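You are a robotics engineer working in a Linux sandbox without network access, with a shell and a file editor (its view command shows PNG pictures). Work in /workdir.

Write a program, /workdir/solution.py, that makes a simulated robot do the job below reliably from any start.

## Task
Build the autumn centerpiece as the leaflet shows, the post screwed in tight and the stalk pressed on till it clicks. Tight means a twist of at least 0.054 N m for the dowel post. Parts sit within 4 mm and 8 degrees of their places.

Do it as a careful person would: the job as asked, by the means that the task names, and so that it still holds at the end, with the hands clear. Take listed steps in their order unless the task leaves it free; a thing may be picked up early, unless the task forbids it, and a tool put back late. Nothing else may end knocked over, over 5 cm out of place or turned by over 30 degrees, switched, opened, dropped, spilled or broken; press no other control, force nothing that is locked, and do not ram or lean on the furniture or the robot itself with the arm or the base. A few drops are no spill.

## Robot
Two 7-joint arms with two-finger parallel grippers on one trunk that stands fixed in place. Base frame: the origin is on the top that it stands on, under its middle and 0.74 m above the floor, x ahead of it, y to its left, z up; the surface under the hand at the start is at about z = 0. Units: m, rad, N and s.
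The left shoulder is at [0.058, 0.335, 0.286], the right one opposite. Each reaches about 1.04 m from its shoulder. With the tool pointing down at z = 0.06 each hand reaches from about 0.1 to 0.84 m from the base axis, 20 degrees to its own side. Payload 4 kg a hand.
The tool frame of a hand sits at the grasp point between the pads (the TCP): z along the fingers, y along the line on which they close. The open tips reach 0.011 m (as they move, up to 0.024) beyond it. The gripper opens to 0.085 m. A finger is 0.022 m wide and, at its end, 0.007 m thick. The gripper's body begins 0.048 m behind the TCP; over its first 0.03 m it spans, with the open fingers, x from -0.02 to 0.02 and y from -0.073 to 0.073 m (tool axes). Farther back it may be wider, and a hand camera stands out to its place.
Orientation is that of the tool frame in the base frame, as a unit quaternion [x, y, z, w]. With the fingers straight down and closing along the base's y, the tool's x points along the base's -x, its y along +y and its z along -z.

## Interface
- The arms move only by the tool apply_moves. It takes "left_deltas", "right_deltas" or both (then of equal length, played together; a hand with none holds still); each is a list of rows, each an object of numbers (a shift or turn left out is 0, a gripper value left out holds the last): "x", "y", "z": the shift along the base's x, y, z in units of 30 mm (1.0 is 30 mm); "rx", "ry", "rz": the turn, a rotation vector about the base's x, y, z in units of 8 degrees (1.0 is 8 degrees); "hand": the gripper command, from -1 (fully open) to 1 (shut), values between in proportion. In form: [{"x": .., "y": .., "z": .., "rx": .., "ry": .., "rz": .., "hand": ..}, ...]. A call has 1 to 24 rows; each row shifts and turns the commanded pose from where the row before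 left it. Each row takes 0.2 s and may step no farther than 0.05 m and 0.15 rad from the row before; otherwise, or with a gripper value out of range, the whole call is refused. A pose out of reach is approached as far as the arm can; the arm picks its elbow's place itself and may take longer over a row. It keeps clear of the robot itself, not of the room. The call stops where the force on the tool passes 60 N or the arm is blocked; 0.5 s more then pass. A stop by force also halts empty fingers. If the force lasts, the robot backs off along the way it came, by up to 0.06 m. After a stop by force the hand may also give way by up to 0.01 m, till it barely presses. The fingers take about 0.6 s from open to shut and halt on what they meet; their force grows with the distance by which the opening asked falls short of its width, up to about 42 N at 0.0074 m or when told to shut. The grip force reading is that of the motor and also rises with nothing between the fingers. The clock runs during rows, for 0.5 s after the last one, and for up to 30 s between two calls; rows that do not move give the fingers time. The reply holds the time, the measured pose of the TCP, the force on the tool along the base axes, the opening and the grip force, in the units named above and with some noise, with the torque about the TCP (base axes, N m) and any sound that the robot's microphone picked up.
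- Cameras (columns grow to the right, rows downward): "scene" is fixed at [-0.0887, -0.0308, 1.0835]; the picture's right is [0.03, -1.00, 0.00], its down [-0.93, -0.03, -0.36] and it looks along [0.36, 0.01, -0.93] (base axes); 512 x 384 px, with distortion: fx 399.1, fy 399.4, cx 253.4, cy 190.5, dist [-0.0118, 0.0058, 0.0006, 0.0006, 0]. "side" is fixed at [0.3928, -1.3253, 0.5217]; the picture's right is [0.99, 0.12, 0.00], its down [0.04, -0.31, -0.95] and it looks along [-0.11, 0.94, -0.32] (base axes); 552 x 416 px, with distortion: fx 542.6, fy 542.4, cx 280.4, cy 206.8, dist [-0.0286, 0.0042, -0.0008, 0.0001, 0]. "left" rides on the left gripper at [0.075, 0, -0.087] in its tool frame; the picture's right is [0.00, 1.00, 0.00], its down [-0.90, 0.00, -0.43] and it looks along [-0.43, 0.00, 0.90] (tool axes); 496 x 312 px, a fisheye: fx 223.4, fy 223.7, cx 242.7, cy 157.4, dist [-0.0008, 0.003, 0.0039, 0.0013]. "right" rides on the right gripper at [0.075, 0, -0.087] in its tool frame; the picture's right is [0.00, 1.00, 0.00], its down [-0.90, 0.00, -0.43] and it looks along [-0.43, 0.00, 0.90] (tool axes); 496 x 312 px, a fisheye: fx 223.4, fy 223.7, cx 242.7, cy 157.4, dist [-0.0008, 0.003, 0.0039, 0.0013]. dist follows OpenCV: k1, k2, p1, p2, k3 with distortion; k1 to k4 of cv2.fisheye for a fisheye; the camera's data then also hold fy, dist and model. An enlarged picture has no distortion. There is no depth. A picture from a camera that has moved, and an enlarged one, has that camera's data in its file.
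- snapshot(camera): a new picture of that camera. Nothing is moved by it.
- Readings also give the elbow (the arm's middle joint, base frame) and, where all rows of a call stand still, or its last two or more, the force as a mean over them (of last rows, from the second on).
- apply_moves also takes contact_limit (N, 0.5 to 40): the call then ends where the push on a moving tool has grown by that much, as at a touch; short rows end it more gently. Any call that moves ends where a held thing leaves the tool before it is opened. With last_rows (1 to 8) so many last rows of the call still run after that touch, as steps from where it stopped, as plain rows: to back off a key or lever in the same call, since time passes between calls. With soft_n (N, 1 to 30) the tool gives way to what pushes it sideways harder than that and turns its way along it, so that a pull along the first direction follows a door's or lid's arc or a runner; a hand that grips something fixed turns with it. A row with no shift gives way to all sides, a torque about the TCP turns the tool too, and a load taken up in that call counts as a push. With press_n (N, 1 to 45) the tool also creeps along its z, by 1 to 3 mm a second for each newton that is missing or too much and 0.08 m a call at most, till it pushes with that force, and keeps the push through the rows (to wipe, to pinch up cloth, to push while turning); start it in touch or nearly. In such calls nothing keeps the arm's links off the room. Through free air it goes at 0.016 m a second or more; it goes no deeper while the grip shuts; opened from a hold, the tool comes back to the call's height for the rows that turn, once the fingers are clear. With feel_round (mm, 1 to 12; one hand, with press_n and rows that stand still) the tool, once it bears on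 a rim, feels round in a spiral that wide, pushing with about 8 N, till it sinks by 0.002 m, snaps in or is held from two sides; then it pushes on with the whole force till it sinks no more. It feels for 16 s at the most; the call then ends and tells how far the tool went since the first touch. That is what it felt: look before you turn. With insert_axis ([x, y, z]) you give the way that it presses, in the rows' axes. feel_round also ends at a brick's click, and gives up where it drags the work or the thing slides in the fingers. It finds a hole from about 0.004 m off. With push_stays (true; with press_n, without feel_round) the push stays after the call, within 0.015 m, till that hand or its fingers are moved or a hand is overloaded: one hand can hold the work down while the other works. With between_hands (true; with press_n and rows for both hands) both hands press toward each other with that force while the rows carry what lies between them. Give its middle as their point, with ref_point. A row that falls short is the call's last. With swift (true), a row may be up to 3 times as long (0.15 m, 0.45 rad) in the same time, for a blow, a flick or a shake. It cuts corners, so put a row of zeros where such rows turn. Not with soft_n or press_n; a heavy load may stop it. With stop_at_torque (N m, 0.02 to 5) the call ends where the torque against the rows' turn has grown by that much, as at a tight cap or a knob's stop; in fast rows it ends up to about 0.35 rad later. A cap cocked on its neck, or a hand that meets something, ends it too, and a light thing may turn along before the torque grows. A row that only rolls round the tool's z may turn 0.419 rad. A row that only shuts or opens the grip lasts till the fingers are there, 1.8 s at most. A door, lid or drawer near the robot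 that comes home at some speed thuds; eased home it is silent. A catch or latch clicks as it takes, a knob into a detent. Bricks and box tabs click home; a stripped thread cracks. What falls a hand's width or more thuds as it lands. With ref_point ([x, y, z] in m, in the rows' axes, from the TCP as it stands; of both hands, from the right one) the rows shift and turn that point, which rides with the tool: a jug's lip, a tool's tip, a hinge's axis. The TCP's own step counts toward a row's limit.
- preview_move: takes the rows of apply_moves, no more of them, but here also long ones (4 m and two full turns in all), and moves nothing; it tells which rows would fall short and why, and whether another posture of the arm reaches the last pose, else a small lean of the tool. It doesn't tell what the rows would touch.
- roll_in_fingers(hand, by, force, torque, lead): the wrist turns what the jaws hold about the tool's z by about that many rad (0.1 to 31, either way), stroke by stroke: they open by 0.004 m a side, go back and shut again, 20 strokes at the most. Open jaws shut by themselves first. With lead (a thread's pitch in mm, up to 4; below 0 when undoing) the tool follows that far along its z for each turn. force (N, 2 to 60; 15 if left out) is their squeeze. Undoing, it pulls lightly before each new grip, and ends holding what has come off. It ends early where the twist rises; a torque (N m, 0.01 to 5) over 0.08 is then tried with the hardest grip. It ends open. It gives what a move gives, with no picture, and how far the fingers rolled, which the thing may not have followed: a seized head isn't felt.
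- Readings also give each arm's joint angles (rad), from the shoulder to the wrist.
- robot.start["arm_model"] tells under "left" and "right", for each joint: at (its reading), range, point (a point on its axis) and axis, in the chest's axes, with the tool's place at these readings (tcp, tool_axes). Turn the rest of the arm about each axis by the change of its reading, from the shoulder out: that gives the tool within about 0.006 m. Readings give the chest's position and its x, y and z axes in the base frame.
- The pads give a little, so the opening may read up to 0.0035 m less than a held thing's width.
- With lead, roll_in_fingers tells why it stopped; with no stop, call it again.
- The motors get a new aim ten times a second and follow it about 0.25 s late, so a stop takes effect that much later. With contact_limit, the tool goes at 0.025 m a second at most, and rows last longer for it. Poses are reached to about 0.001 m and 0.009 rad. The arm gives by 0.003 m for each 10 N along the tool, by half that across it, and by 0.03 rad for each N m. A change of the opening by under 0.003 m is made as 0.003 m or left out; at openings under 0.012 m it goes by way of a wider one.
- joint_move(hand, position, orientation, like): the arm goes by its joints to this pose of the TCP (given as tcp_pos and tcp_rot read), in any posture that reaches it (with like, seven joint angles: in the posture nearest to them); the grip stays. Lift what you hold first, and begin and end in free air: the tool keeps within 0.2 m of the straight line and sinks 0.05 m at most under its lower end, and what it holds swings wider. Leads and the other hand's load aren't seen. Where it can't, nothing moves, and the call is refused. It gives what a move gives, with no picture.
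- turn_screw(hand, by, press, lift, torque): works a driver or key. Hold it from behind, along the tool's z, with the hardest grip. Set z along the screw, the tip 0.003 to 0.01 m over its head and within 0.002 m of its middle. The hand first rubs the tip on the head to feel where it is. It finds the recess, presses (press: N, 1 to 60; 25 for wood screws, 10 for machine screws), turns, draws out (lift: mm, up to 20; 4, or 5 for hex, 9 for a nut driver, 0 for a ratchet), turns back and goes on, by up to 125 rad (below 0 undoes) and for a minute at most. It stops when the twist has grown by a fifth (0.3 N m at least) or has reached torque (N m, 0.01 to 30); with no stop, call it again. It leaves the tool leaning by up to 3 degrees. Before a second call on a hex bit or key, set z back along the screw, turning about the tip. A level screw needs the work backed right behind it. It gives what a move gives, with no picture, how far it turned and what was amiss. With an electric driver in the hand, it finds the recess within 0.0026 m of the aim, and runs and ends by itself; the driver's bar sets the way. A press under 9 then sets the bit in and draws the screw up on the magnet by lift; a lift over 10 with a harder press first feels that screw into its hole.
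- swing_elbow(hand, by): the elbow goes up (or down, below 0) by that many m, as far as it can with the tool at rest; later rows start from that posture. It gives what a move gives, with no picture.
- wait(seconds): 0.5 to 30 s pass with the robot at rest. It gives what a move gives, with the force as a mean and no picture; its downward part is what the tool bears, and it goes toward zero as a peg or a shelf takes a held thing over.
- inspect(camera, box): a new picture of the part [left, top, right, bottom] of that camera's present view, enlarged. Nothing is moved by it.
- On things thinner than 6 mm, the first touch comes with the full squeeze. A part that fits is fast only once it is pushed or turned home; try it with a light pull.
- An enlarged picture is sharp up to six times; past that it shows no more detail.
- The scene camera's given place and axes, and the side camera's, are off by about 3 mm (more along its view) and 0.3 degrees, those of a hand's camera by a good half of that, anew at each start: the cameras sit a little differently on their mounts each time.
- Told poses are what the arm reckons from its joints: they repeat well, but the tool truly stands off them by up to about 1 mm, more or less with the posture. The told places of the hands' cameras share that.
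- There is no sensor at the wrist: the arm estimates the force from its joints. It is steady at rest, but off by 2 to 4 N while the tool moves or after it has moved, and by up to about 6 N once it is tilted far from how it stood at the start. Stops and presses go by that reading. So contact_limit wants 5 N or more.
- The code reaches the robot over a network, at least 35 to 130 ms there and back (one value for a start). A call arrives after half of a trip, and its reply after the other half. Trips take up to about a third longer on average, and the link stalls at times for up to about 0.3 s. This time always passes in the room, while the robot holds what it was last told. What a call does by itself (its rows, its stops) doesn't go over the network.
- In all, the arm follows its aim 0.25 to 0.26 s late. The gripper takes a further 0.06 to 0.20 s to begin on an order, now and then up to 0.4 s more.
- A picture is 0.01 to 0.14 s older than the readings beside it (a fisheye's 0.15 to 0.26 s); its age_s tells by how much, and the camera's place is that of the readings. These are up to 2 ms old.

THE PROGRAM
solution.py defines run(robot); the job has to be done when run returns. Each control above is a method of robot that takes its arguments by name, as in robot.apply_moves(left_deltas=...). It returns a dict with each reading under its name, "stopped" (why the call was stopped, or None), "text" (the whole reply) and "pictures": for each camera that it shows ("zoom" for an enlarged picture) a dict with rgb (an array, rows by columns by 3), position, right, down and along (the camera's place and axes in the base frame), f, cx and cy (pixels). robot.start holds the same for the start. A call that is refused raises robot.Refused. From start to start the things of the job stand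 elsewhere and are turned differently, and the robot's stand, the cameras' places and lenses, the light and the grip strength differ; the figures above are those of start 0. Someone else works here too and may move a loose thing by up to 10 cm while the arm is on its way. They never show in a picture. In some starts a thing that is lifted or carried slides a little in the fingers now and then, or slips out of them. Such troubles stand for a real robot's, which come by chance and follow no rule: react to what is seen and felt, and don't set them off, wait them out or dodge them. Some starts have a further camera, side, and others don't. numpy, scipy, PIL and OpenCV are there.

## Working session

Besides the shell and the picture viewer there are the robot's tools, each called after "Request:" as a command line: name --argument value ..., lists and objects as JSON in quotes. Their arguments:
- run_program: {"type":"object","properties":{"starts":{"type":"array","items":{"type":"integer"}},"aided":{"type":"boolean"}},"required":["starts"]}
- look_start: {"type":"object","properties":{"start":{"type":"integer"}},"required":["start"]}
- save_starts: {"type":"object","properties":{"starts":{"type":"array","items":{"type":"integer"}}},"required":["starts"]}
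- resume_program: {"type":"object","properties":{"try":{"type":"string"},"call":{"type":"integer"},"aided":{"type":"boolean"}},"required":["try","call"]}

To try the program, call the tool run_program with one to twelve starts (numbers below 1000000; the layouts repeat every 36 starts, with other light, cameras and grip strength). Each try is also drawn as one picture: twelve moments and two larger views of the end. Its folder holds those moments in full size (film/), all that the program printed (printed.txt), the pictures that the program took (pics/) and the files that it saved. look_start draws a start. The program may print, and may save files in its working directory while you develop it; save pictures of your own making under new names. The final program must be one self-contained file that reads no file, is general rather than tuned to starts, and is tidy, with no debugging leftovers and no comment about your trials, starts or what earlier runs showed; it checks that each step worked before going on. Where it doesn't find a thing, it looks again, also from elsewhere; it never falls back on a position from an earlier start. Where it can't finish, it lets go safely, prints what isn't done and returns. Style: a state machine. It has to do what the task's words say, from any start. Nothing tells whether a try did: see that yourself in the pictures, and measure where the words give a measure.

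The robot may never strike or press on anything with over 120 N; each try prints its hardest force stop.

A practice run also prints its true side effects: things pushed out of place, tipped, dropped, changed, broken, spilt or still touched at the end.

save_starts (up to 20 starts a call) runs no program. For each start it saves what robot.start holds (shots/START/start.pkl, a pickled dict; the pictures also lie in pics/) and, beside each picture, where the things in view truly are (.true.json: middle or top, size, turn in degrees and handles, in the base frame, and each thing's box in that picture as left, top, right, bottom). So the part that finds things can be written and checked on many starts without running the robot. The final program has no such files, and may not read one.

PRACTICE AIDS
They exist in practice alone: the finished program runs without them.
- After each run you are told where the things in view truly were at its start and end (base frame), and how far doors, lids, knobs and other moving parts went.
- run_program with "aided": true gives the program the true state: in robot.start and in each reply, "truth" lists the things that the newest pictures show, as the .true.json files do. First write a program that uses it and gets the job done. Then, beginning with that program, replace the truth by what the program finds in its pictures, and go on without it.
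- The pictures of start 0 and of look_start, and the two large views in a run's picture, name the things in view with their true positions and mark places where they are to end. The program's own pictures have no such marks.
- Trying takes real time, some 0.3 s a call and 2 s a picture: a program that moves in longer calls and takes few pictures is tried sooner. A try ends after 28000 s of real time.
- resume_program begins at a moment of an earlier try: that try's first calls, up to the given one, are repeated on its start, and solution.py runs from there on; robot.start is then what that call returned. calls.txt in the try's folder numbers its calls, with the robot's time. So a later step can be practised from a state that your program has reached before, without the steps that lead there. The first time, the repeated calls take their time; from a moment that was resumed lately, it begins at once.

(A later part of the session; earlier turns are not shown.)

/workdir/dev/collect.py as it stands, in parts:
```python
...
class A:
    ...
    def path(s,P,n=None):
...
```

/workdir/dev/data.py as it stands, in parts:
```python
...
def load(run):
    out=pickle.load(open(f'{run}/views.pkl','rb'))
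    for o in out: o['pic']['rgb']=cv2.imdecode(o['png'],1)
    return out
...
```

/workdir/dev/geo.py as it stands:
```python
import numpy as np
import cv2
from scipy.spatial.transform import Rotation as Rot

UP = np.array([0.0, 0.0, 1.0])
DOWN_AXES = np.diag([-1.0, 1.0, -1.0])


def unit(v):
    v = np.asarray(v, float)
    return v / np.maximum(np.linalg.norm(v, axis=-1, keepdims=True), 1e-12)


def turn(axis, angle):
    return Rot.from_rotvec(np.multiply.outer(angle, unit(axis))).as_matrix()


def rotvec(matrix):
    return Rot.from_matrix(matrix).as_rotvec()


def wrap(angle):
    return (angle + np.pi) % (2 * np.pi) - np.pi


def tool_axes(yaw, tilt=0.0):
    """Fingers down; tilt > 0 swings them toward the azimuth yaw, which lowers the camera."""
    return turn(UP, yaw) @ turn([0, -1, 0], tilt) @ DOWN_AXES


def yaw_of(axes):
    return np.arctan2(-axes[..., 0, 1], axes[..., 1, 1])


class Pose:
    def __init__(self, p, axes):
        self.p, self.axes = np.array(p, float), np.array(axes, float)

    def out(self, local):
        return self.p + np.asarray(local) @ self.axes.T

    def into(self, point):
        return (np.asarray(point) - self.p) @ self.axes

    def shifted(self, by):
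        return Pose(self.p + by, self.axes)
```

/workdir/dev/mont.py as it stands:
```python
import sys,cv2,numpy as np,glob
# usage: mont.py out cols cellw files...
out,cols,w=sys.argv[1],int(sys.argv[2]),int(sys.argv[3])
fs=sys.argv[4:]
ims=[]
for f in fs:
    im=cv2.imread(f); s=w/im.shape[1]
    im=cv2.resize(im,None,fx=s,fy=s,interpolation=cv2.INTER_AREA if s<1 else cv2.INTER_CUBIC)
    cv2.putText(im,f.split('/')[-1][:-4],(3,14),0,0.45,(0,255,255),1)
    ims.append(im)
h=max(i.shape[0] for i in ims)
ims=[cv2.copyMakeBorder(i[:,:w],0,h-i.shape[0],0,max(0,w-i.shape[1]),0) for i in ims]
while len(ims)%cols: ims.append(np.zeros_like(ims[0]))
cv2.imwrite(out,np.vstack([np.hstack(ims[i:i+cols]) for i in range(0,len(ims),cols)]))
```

View /workdir/m.png

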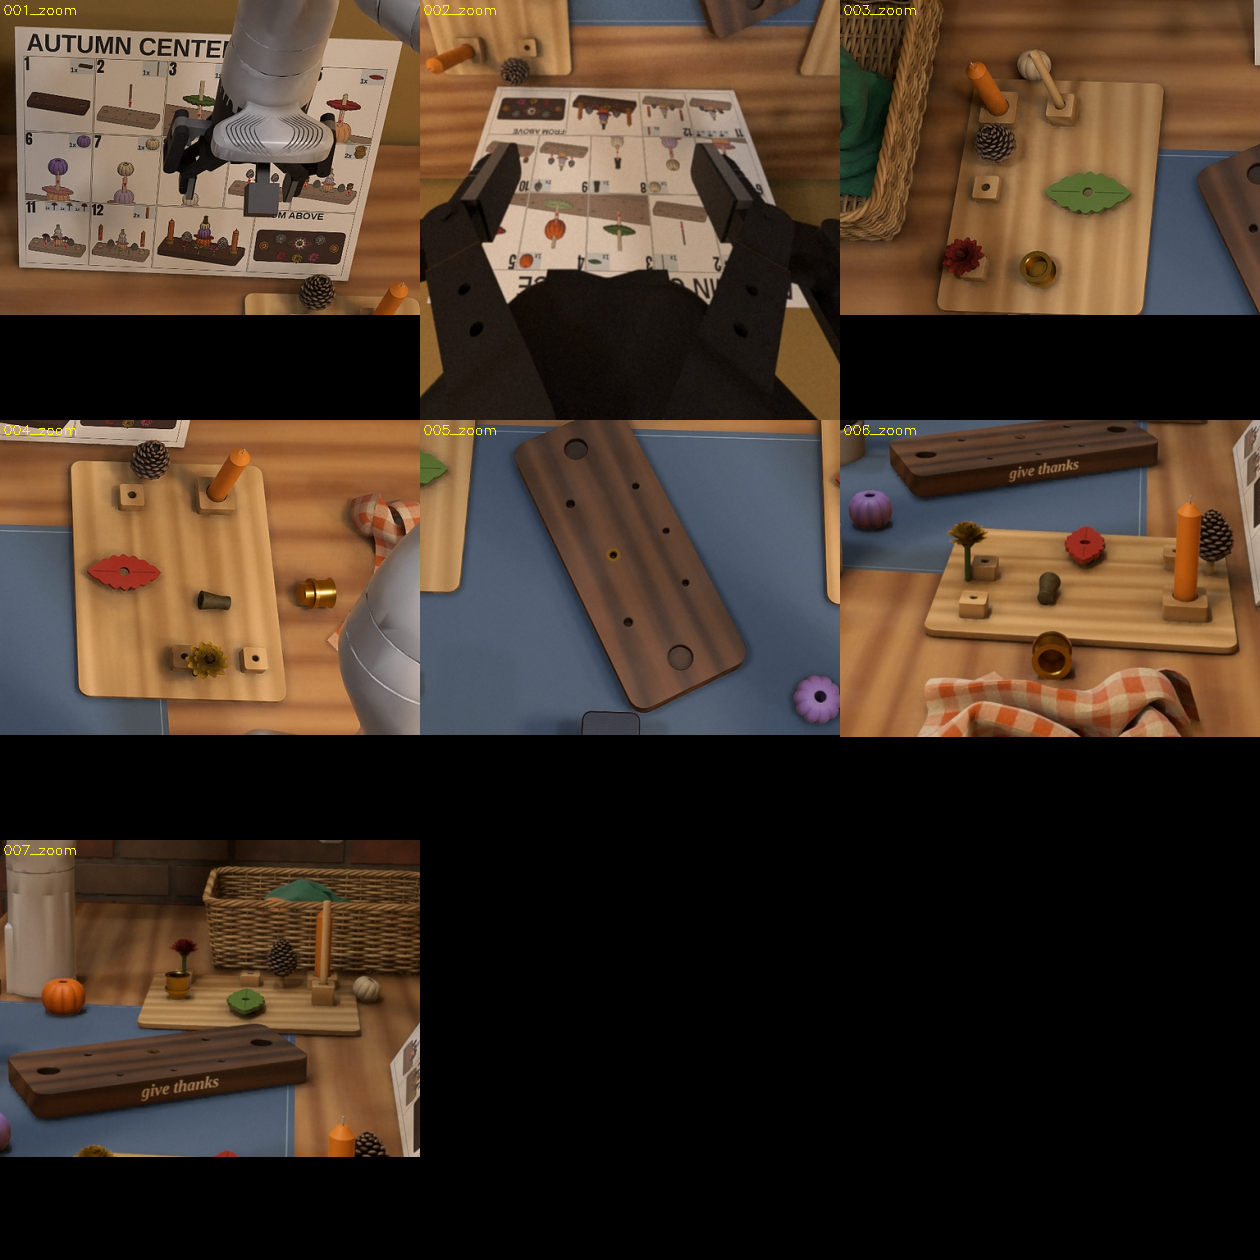

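View /workdir/m0.png

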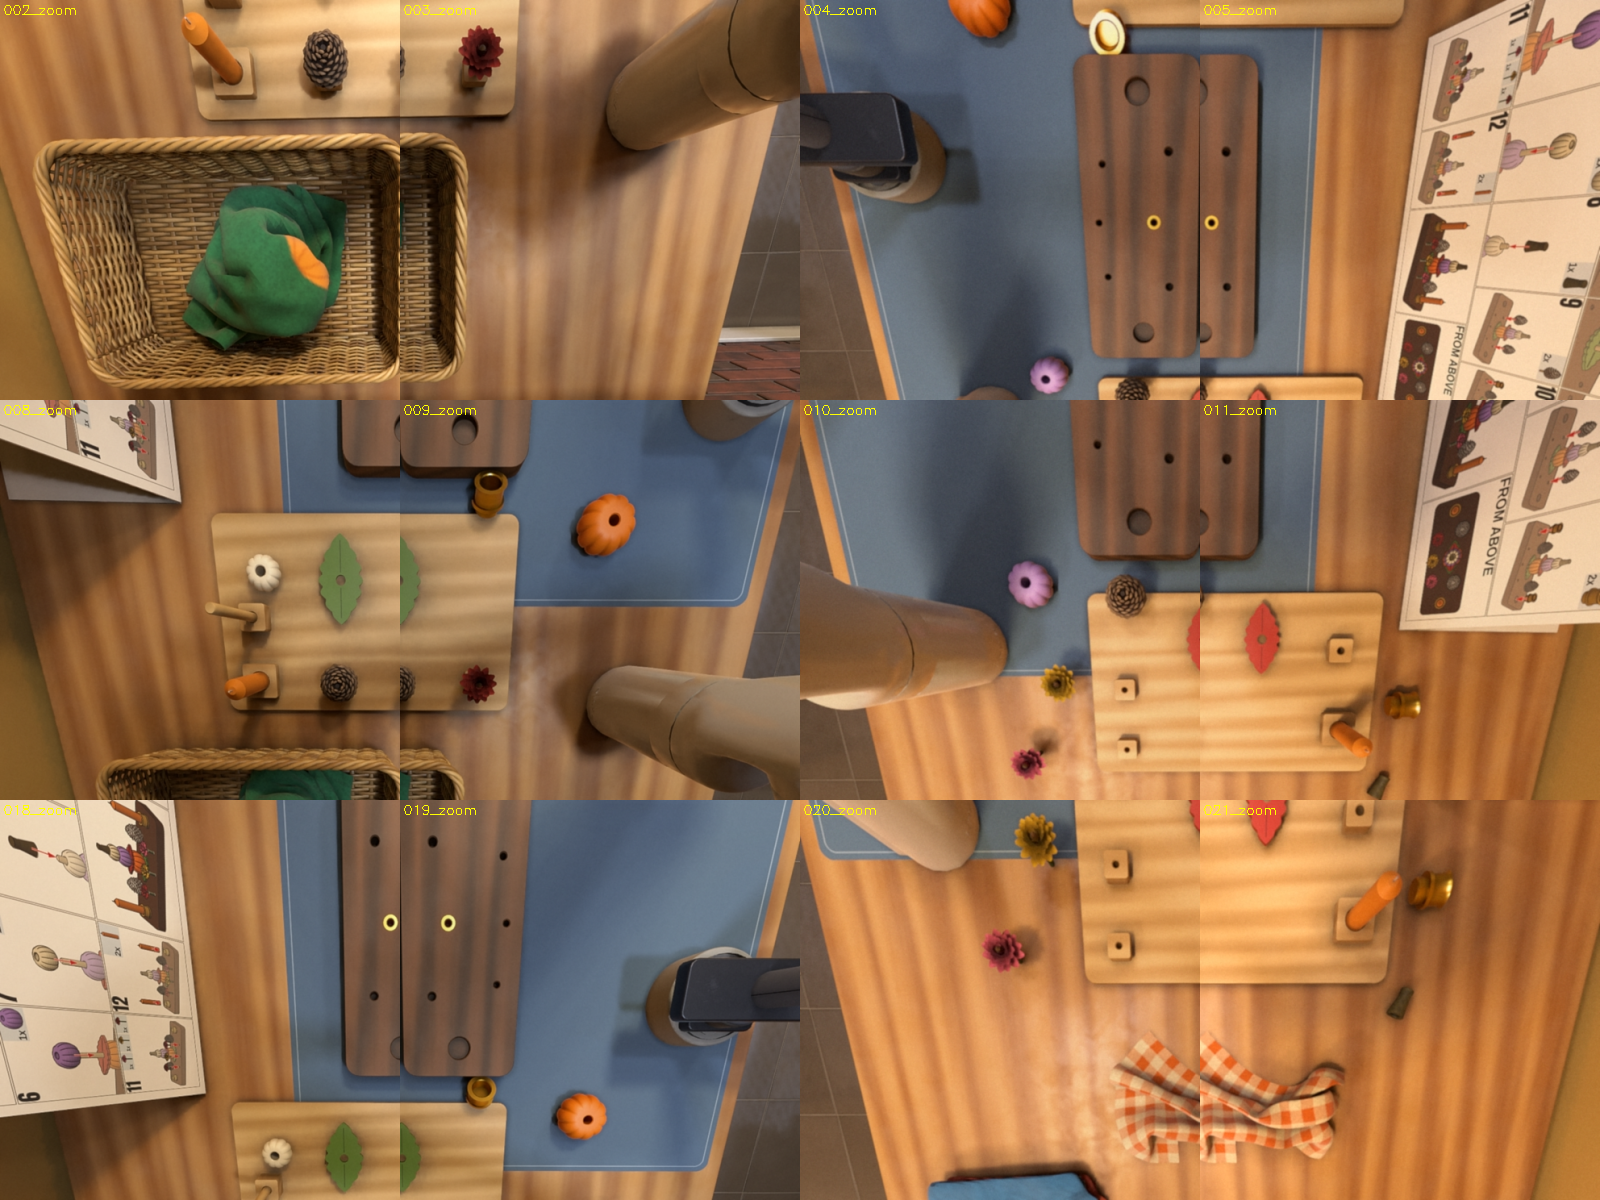

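```bash
cd /workdir; python3 - <<'E'
import pickle,numpy as np,sys
sys.path.insert(0,'dev')
from geo import *
for n in (0,1,5,9,14):
    s=pickle.load(open(f'shots/{n}/start.pkl','rb'))
    if n==0:
        print(s.keys()); print(s['arm_model']['left']['range']); print({k:v for k,v in s['pictures']['left'].items() if k!='rgb'})
    for side in ('left','right'):
        p=s['pictures'][side]; T=Pose(s[side+'_tcp_pos'],Rot.from_quat(s[side+'_tcp_rot']).as_matrix())
        print(n,side,np.round(T.into(p['position'])*1000,2),np.round(np.array(p['along'])@T.axes,4),p['f'],p['cx'],p['cy'],p['rgb'].shape, s[side+'_tcp_pos'])
E
python3 - <<'E'
import json
print(json.load(open('/workdir/shots/5/pics/000_scene.true.json')) if 0 else open('/workdir/shots/5/pics/000_scene.true.json').read()[:900])
E
ls runs/009_start12/pics | head -40
```

```text
dict_keys(['stopped', 'text', 'clock', 'left_tcp_pos', 'left_tcp_rot', 'left_wrist_force', 'left_wrist_torque', 'left_grip_width', 'left_gripper_force', 'left_joint angles', 'left_elbow', 'right_tcp_pos', 'right_tcp_rot', 'right_wrist_force', 'right_wrist_torque', 'right_grip_width', 'right_gripper_force', 'right_joint angles', 'right_elbow', 'chest position', 'chest axes', 'pictures', 'arm_model'])
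[[-3.05433, 3.05433], [-2.19911, 2.19911], [-3.05433, 3.05433], [0.03491, 2.53073], [-3.05433, 3.05433], [-2.04204, 2.04204], [-3.05433, 3.05433]]
{'position': array([0.4236, 0.2165, 0.3619]), 'right': array([-0.0013,  1.    ,  0.0014]), 'down': array([9.034e-01, 6.000e-04, 4.287e-01]), 'along': array([ 0.4287,  0.0018, -0.9034]), 'f': 223.4, 'cx': 242.7, 'cy': 157.4, 'fy': 223.7, 'dist': array([-0.0008,  0.003 ,  0.0039,  0.0013]), 'model': 'fisheye', 'age_s': 0.221}
0 left [ 74.77  -0.5  -87.05] [-0.4305  0.0018  0.9025] 223.4 242.7 157.4 (312, 496, 3) [0.4982, 0.217, 0.2747]
0 right [ 75.9   0.5 -86.1] [-4.302e-01  4.000e-04  9.027e-01] 223.4 242.7 157.4 (312, 496, 3) [0.4302, -0.1628, 0.326]
1 left [ 75.2   0.3 -87.3] [-0.4296  0.0011  0.903 ] 223.4 242.7 157.4 (312, 496, 3) [0.5417, 0.0436, 0.3158]
1 right [ 74.73  -0.72 -85.75] [-0.4294  0.0018  0.9031] 223.4 242.7 157.4 (312, 496, 3) [0.4166, -0.3498, 0.3181]
5 left [ 75.2   0.1 -87. ] [-4.310e-01  5.000e-04  9.024e-01] 223.4 242.7 157.4 (312, 496, 3) [0.4423, 0.124, 0.2618]
5 right [ 74.03   0.4  -85.85] [-0.4304  0.0014  0.9026] 223.4 242.7 157.4 (312, 496, 3) [0.4717, -0.2702, 0.3183]
9 left [ 75.   -0.3 -87.2] [-0.4304  0.0011  0.9026] 223.4 242.7 157.4 (312, 496, 3) [0.5407, 0.0567, 0.3431]
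9 right [ 76.2   1.  -85.8] [-4.308e-01  1.000e-04  9.024e-01] 223.4 242.7 157.4 (312, 496, 3) [0.4401, -0.4628, 0.3517]
14 left [ 75.1   0.2 -87.4] [-4.303e-01  3.000e-04  9.027e-01] 223.4 242.7 157.4 (312, 496, 3) [0.4641, 0.4216, 0.2599]
14 right [ 74.6  -0.8 -86.1] [-0.4313  0.0013  0.9022] 223.4 242.7 157.4 (312, 496, 3) [0.4586, -0.0373, 0.2544]
{"time_s": 0.0, "things": [{"name": "centerpiece plank", "centre": [0.275, -0.075, 0.016], "size": [0.32, 0.13, 0.031], "yaw": -90.0, "tilt": 0, "foot_top_z": [0.0, 0.031], "box": [210, 146, 325, 232]}, {"name": "large wooden leaf", "centre": [0.345, 0.191, 0.021], "size": [0.092, 0.048, 0.005], "yaw": -90.0, "tilt": 0, "foot_top_z": [0.018, 0.023], "box": [187, 121, 214, 138]}, {"name": "orange wooden pumpkin", "centre": [0.119, 0.135, 0.021], "size": [0.058, 0.055, 0.042], "yaw": 85.0, "tilt": 0, "foot_top_z": [0.0, 0.042], "box": [167, 190, 187, 210]}, {"name": "small wooden leaf", "centre": [0.347, -0.321, 0.021], "size": [0.078, 0.04, 0.005], "yaw": -90.0, "tilt": 0, "foot_top_z": [0.018, 0.023], "box": [342, 198, 369, 214]}, {"name": "lilac wooden pumpkin", "centre": [0.149, -0.262, 0.018], "size": [0.048, 0.046, 0.035], "yaw": 141.0, "tilt": 0, "foot_top_z": [0.0, 0.035], "box": [
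000_left.json
000_left.png
000_right.json
000_right.png
000_scene.json
000_scene.png
000_side.json
000_side.png
001_zoom.json
001_zoom.png
002_zoom.json
002_zoom.png
003_zoom.json
003_zoom.png
004_zoom.json
004_zoom.png
005_zoom.json
005_zoom.png
006_zoom.json
006_zoom.png
007_zoom.json
007_zoom.png
008_zoom.json
008_zoom.png
009_zoom.json
009_zoom.png
010_zoom.json
010_zoom.png
011_zoom.json
011_zoom.png
012_zoom.json
012_zoom.png
013_zoom.json
013_zoom.png
014_zoom.json
014_zoom.png
015_zoom.json
015_zoom.png
```

```bash
cd /workdir; python3 - <<'E'
import pickle,numpy as np,sys
sys.path.insert(0,'dev')
from geo import *
for n in (0,5,7):
    V=pickle.load(open(f'runs/008_start{n}/views.pkl','rb'))
    for v in V[::2]:
        side=v['side']; s=v['reading']; p=v['pic']
        T=Pose(s[side+'_tcp_pos'],Rot.from_quat(s[side+'_tcp_rot']).as_matrix())
        print(n,side,v['tag'],np.round(T.into(p['position'])*1000,2),np.round(np.array(p['along'])@T.axes,4),np.round(np.array(p['right'])@T.axes,4),p['f'],p['cx'],p['cy'])
E
python3 dev/mont.py m.png 5 300 runs/009_start12/pics/0{01,02,03,04,05,06,07,08,09,10,11,12,13,14,15}_zoom.png
```

```text
0 left survey [ 75.21  -0.28 -86.93] [-4.320e-01 -3.000e-04  9.019e-01] [3.e-04 1.e+00 6.e-04] 452.9 459.3 438.9
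0 right survey [ 75.2   -0.47 -86.09] [-0.4289  0.0011  0.9034] [ 1.2e-03  1.0e+00 -6.0e-04] 452.9 459.3 438.9
0 left survey [ 75.27  -0.47 -87.2 ] [-4.304e-01  8.000e-04  9.027e-01] [ 1.3e-03  1.0e+00 -3.0e-04] 452.9 459.3 438.9
0 right survey [ 76.14  -0.24 -85.95] [-4.306e-01 -3.000e-04  9.025e-01] [9.e-04 1.e+00 8.e-04] 452.9 459.3 438.9
0 left fingers [ 75.2   -0.24 -87.12] [-4.313e-01 -2.000e-04  9.022e-01] [1.1e-03 1.0e+00 8.0e-04] 1256.1 246.0 66.4
0 left survey [ 74.88  -0.37 -87.26] [-0.4308  0.001   0.9024] [ 1.e-03  1.e+00 -6.e-04] 452.9 459.3 438.9
0 right survey [ 75.81  -0.54 -85.8 ] [-4.303e-01 -7.000e-04  9.027e-01] [7.0e-04 1.0e+00 1.2e-03] 452.9 459.3 438.9
5 left survey [ 75.14   0.48 -87.27] [-0.4306 -0.0025  0.9026] [-3.0000e-04  1.0001e+00  2.8000e-03] 452.9 459.3 438.9
5 right survey [ 75.29   1.14 -85.85] [-0.4298  0.0018  0.9029] [ 0.0016  1.     -0.0013] 452.9 459.3 438.9
5 left survey [ 74.92   0.39 -87.14] [-0.4309 -0.0021  0.9024] [-5.0e-04  1.0e+00  2.1e-03] 452.9 459.3 438.9
5 right survey [ 75.66   1.04 -85.95] [-4.308e-01  6.000e-04  9.024e-01] [2.2e-03 1.0e+00 2.0e-04] 452.9 459.3 438.9
5 left fingers [ 75.04   0.16 -87.03] [-4.312e-01 -4.000e-04  9.022e-01] [0.e+00 1.e+00 4.e-04] 1256.1 246.0 66.4
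5 left survey [ 74.89   0.19 -86.94] [-0.4309 -0.0022  0.9025] [-5.0e-04  1.0e+00  2.2e-03] 452.9 459.3 438.9
5 right survey [ 75.28   1.11 -85.69] [-0.4303  0.002   0.9027] [ 0.0022  1.     -0.0011] 452.9 459.3 438.9
7 left survey [ 74.84  -0.26 -87.25] [-0.4303 -0.0011  0.9027] [6.0e-04 1.0e+00 1.4e-03] 452.9 459.3 438.9
7 right survey [ 74.86  -0.8  -86.13] [-4.302e-01 -2.000e-04  9.027e-01] [1.5e-03 1.0e+00 9.0e-04] 452.9 459.3 438.9
7 left survey [ 74.66  -0.16 -87.25] [-4.286e-01 -7.000e-04  9.035e-01] [9.0e-04 1.0e+00 1.2e-03] 452.9 459.3 438.9
7 right survey [ 75.52  -1.14 -85.54] [-4.295e-01  5.000e-04  9.030e-01] [-0.0012  1.     -0.0012] 452.9 459.3 438.9
7 left fingers [ 7.502e+01  3.000e-02 -8.712e+01] [-0.4304 -0.0012  0.9026] [-1.5e-03  1.0e+00  7.0e-04] 1256.1 246.0 66.4
7 left survey [ 74.81  -0.16 -87.05] [-4.310e-01  1.000e-04  9.024e-01] [1.4e-03 1.0e+00 5.0e-04] 452.9 459.3 438.9
7 right survey [ 75.18  -0.44 -85.99] [-0.4296 -0.001   0.903 ] [-3.e-04  1.e+00  9.e-04] 452.9 459.3 438.9
```

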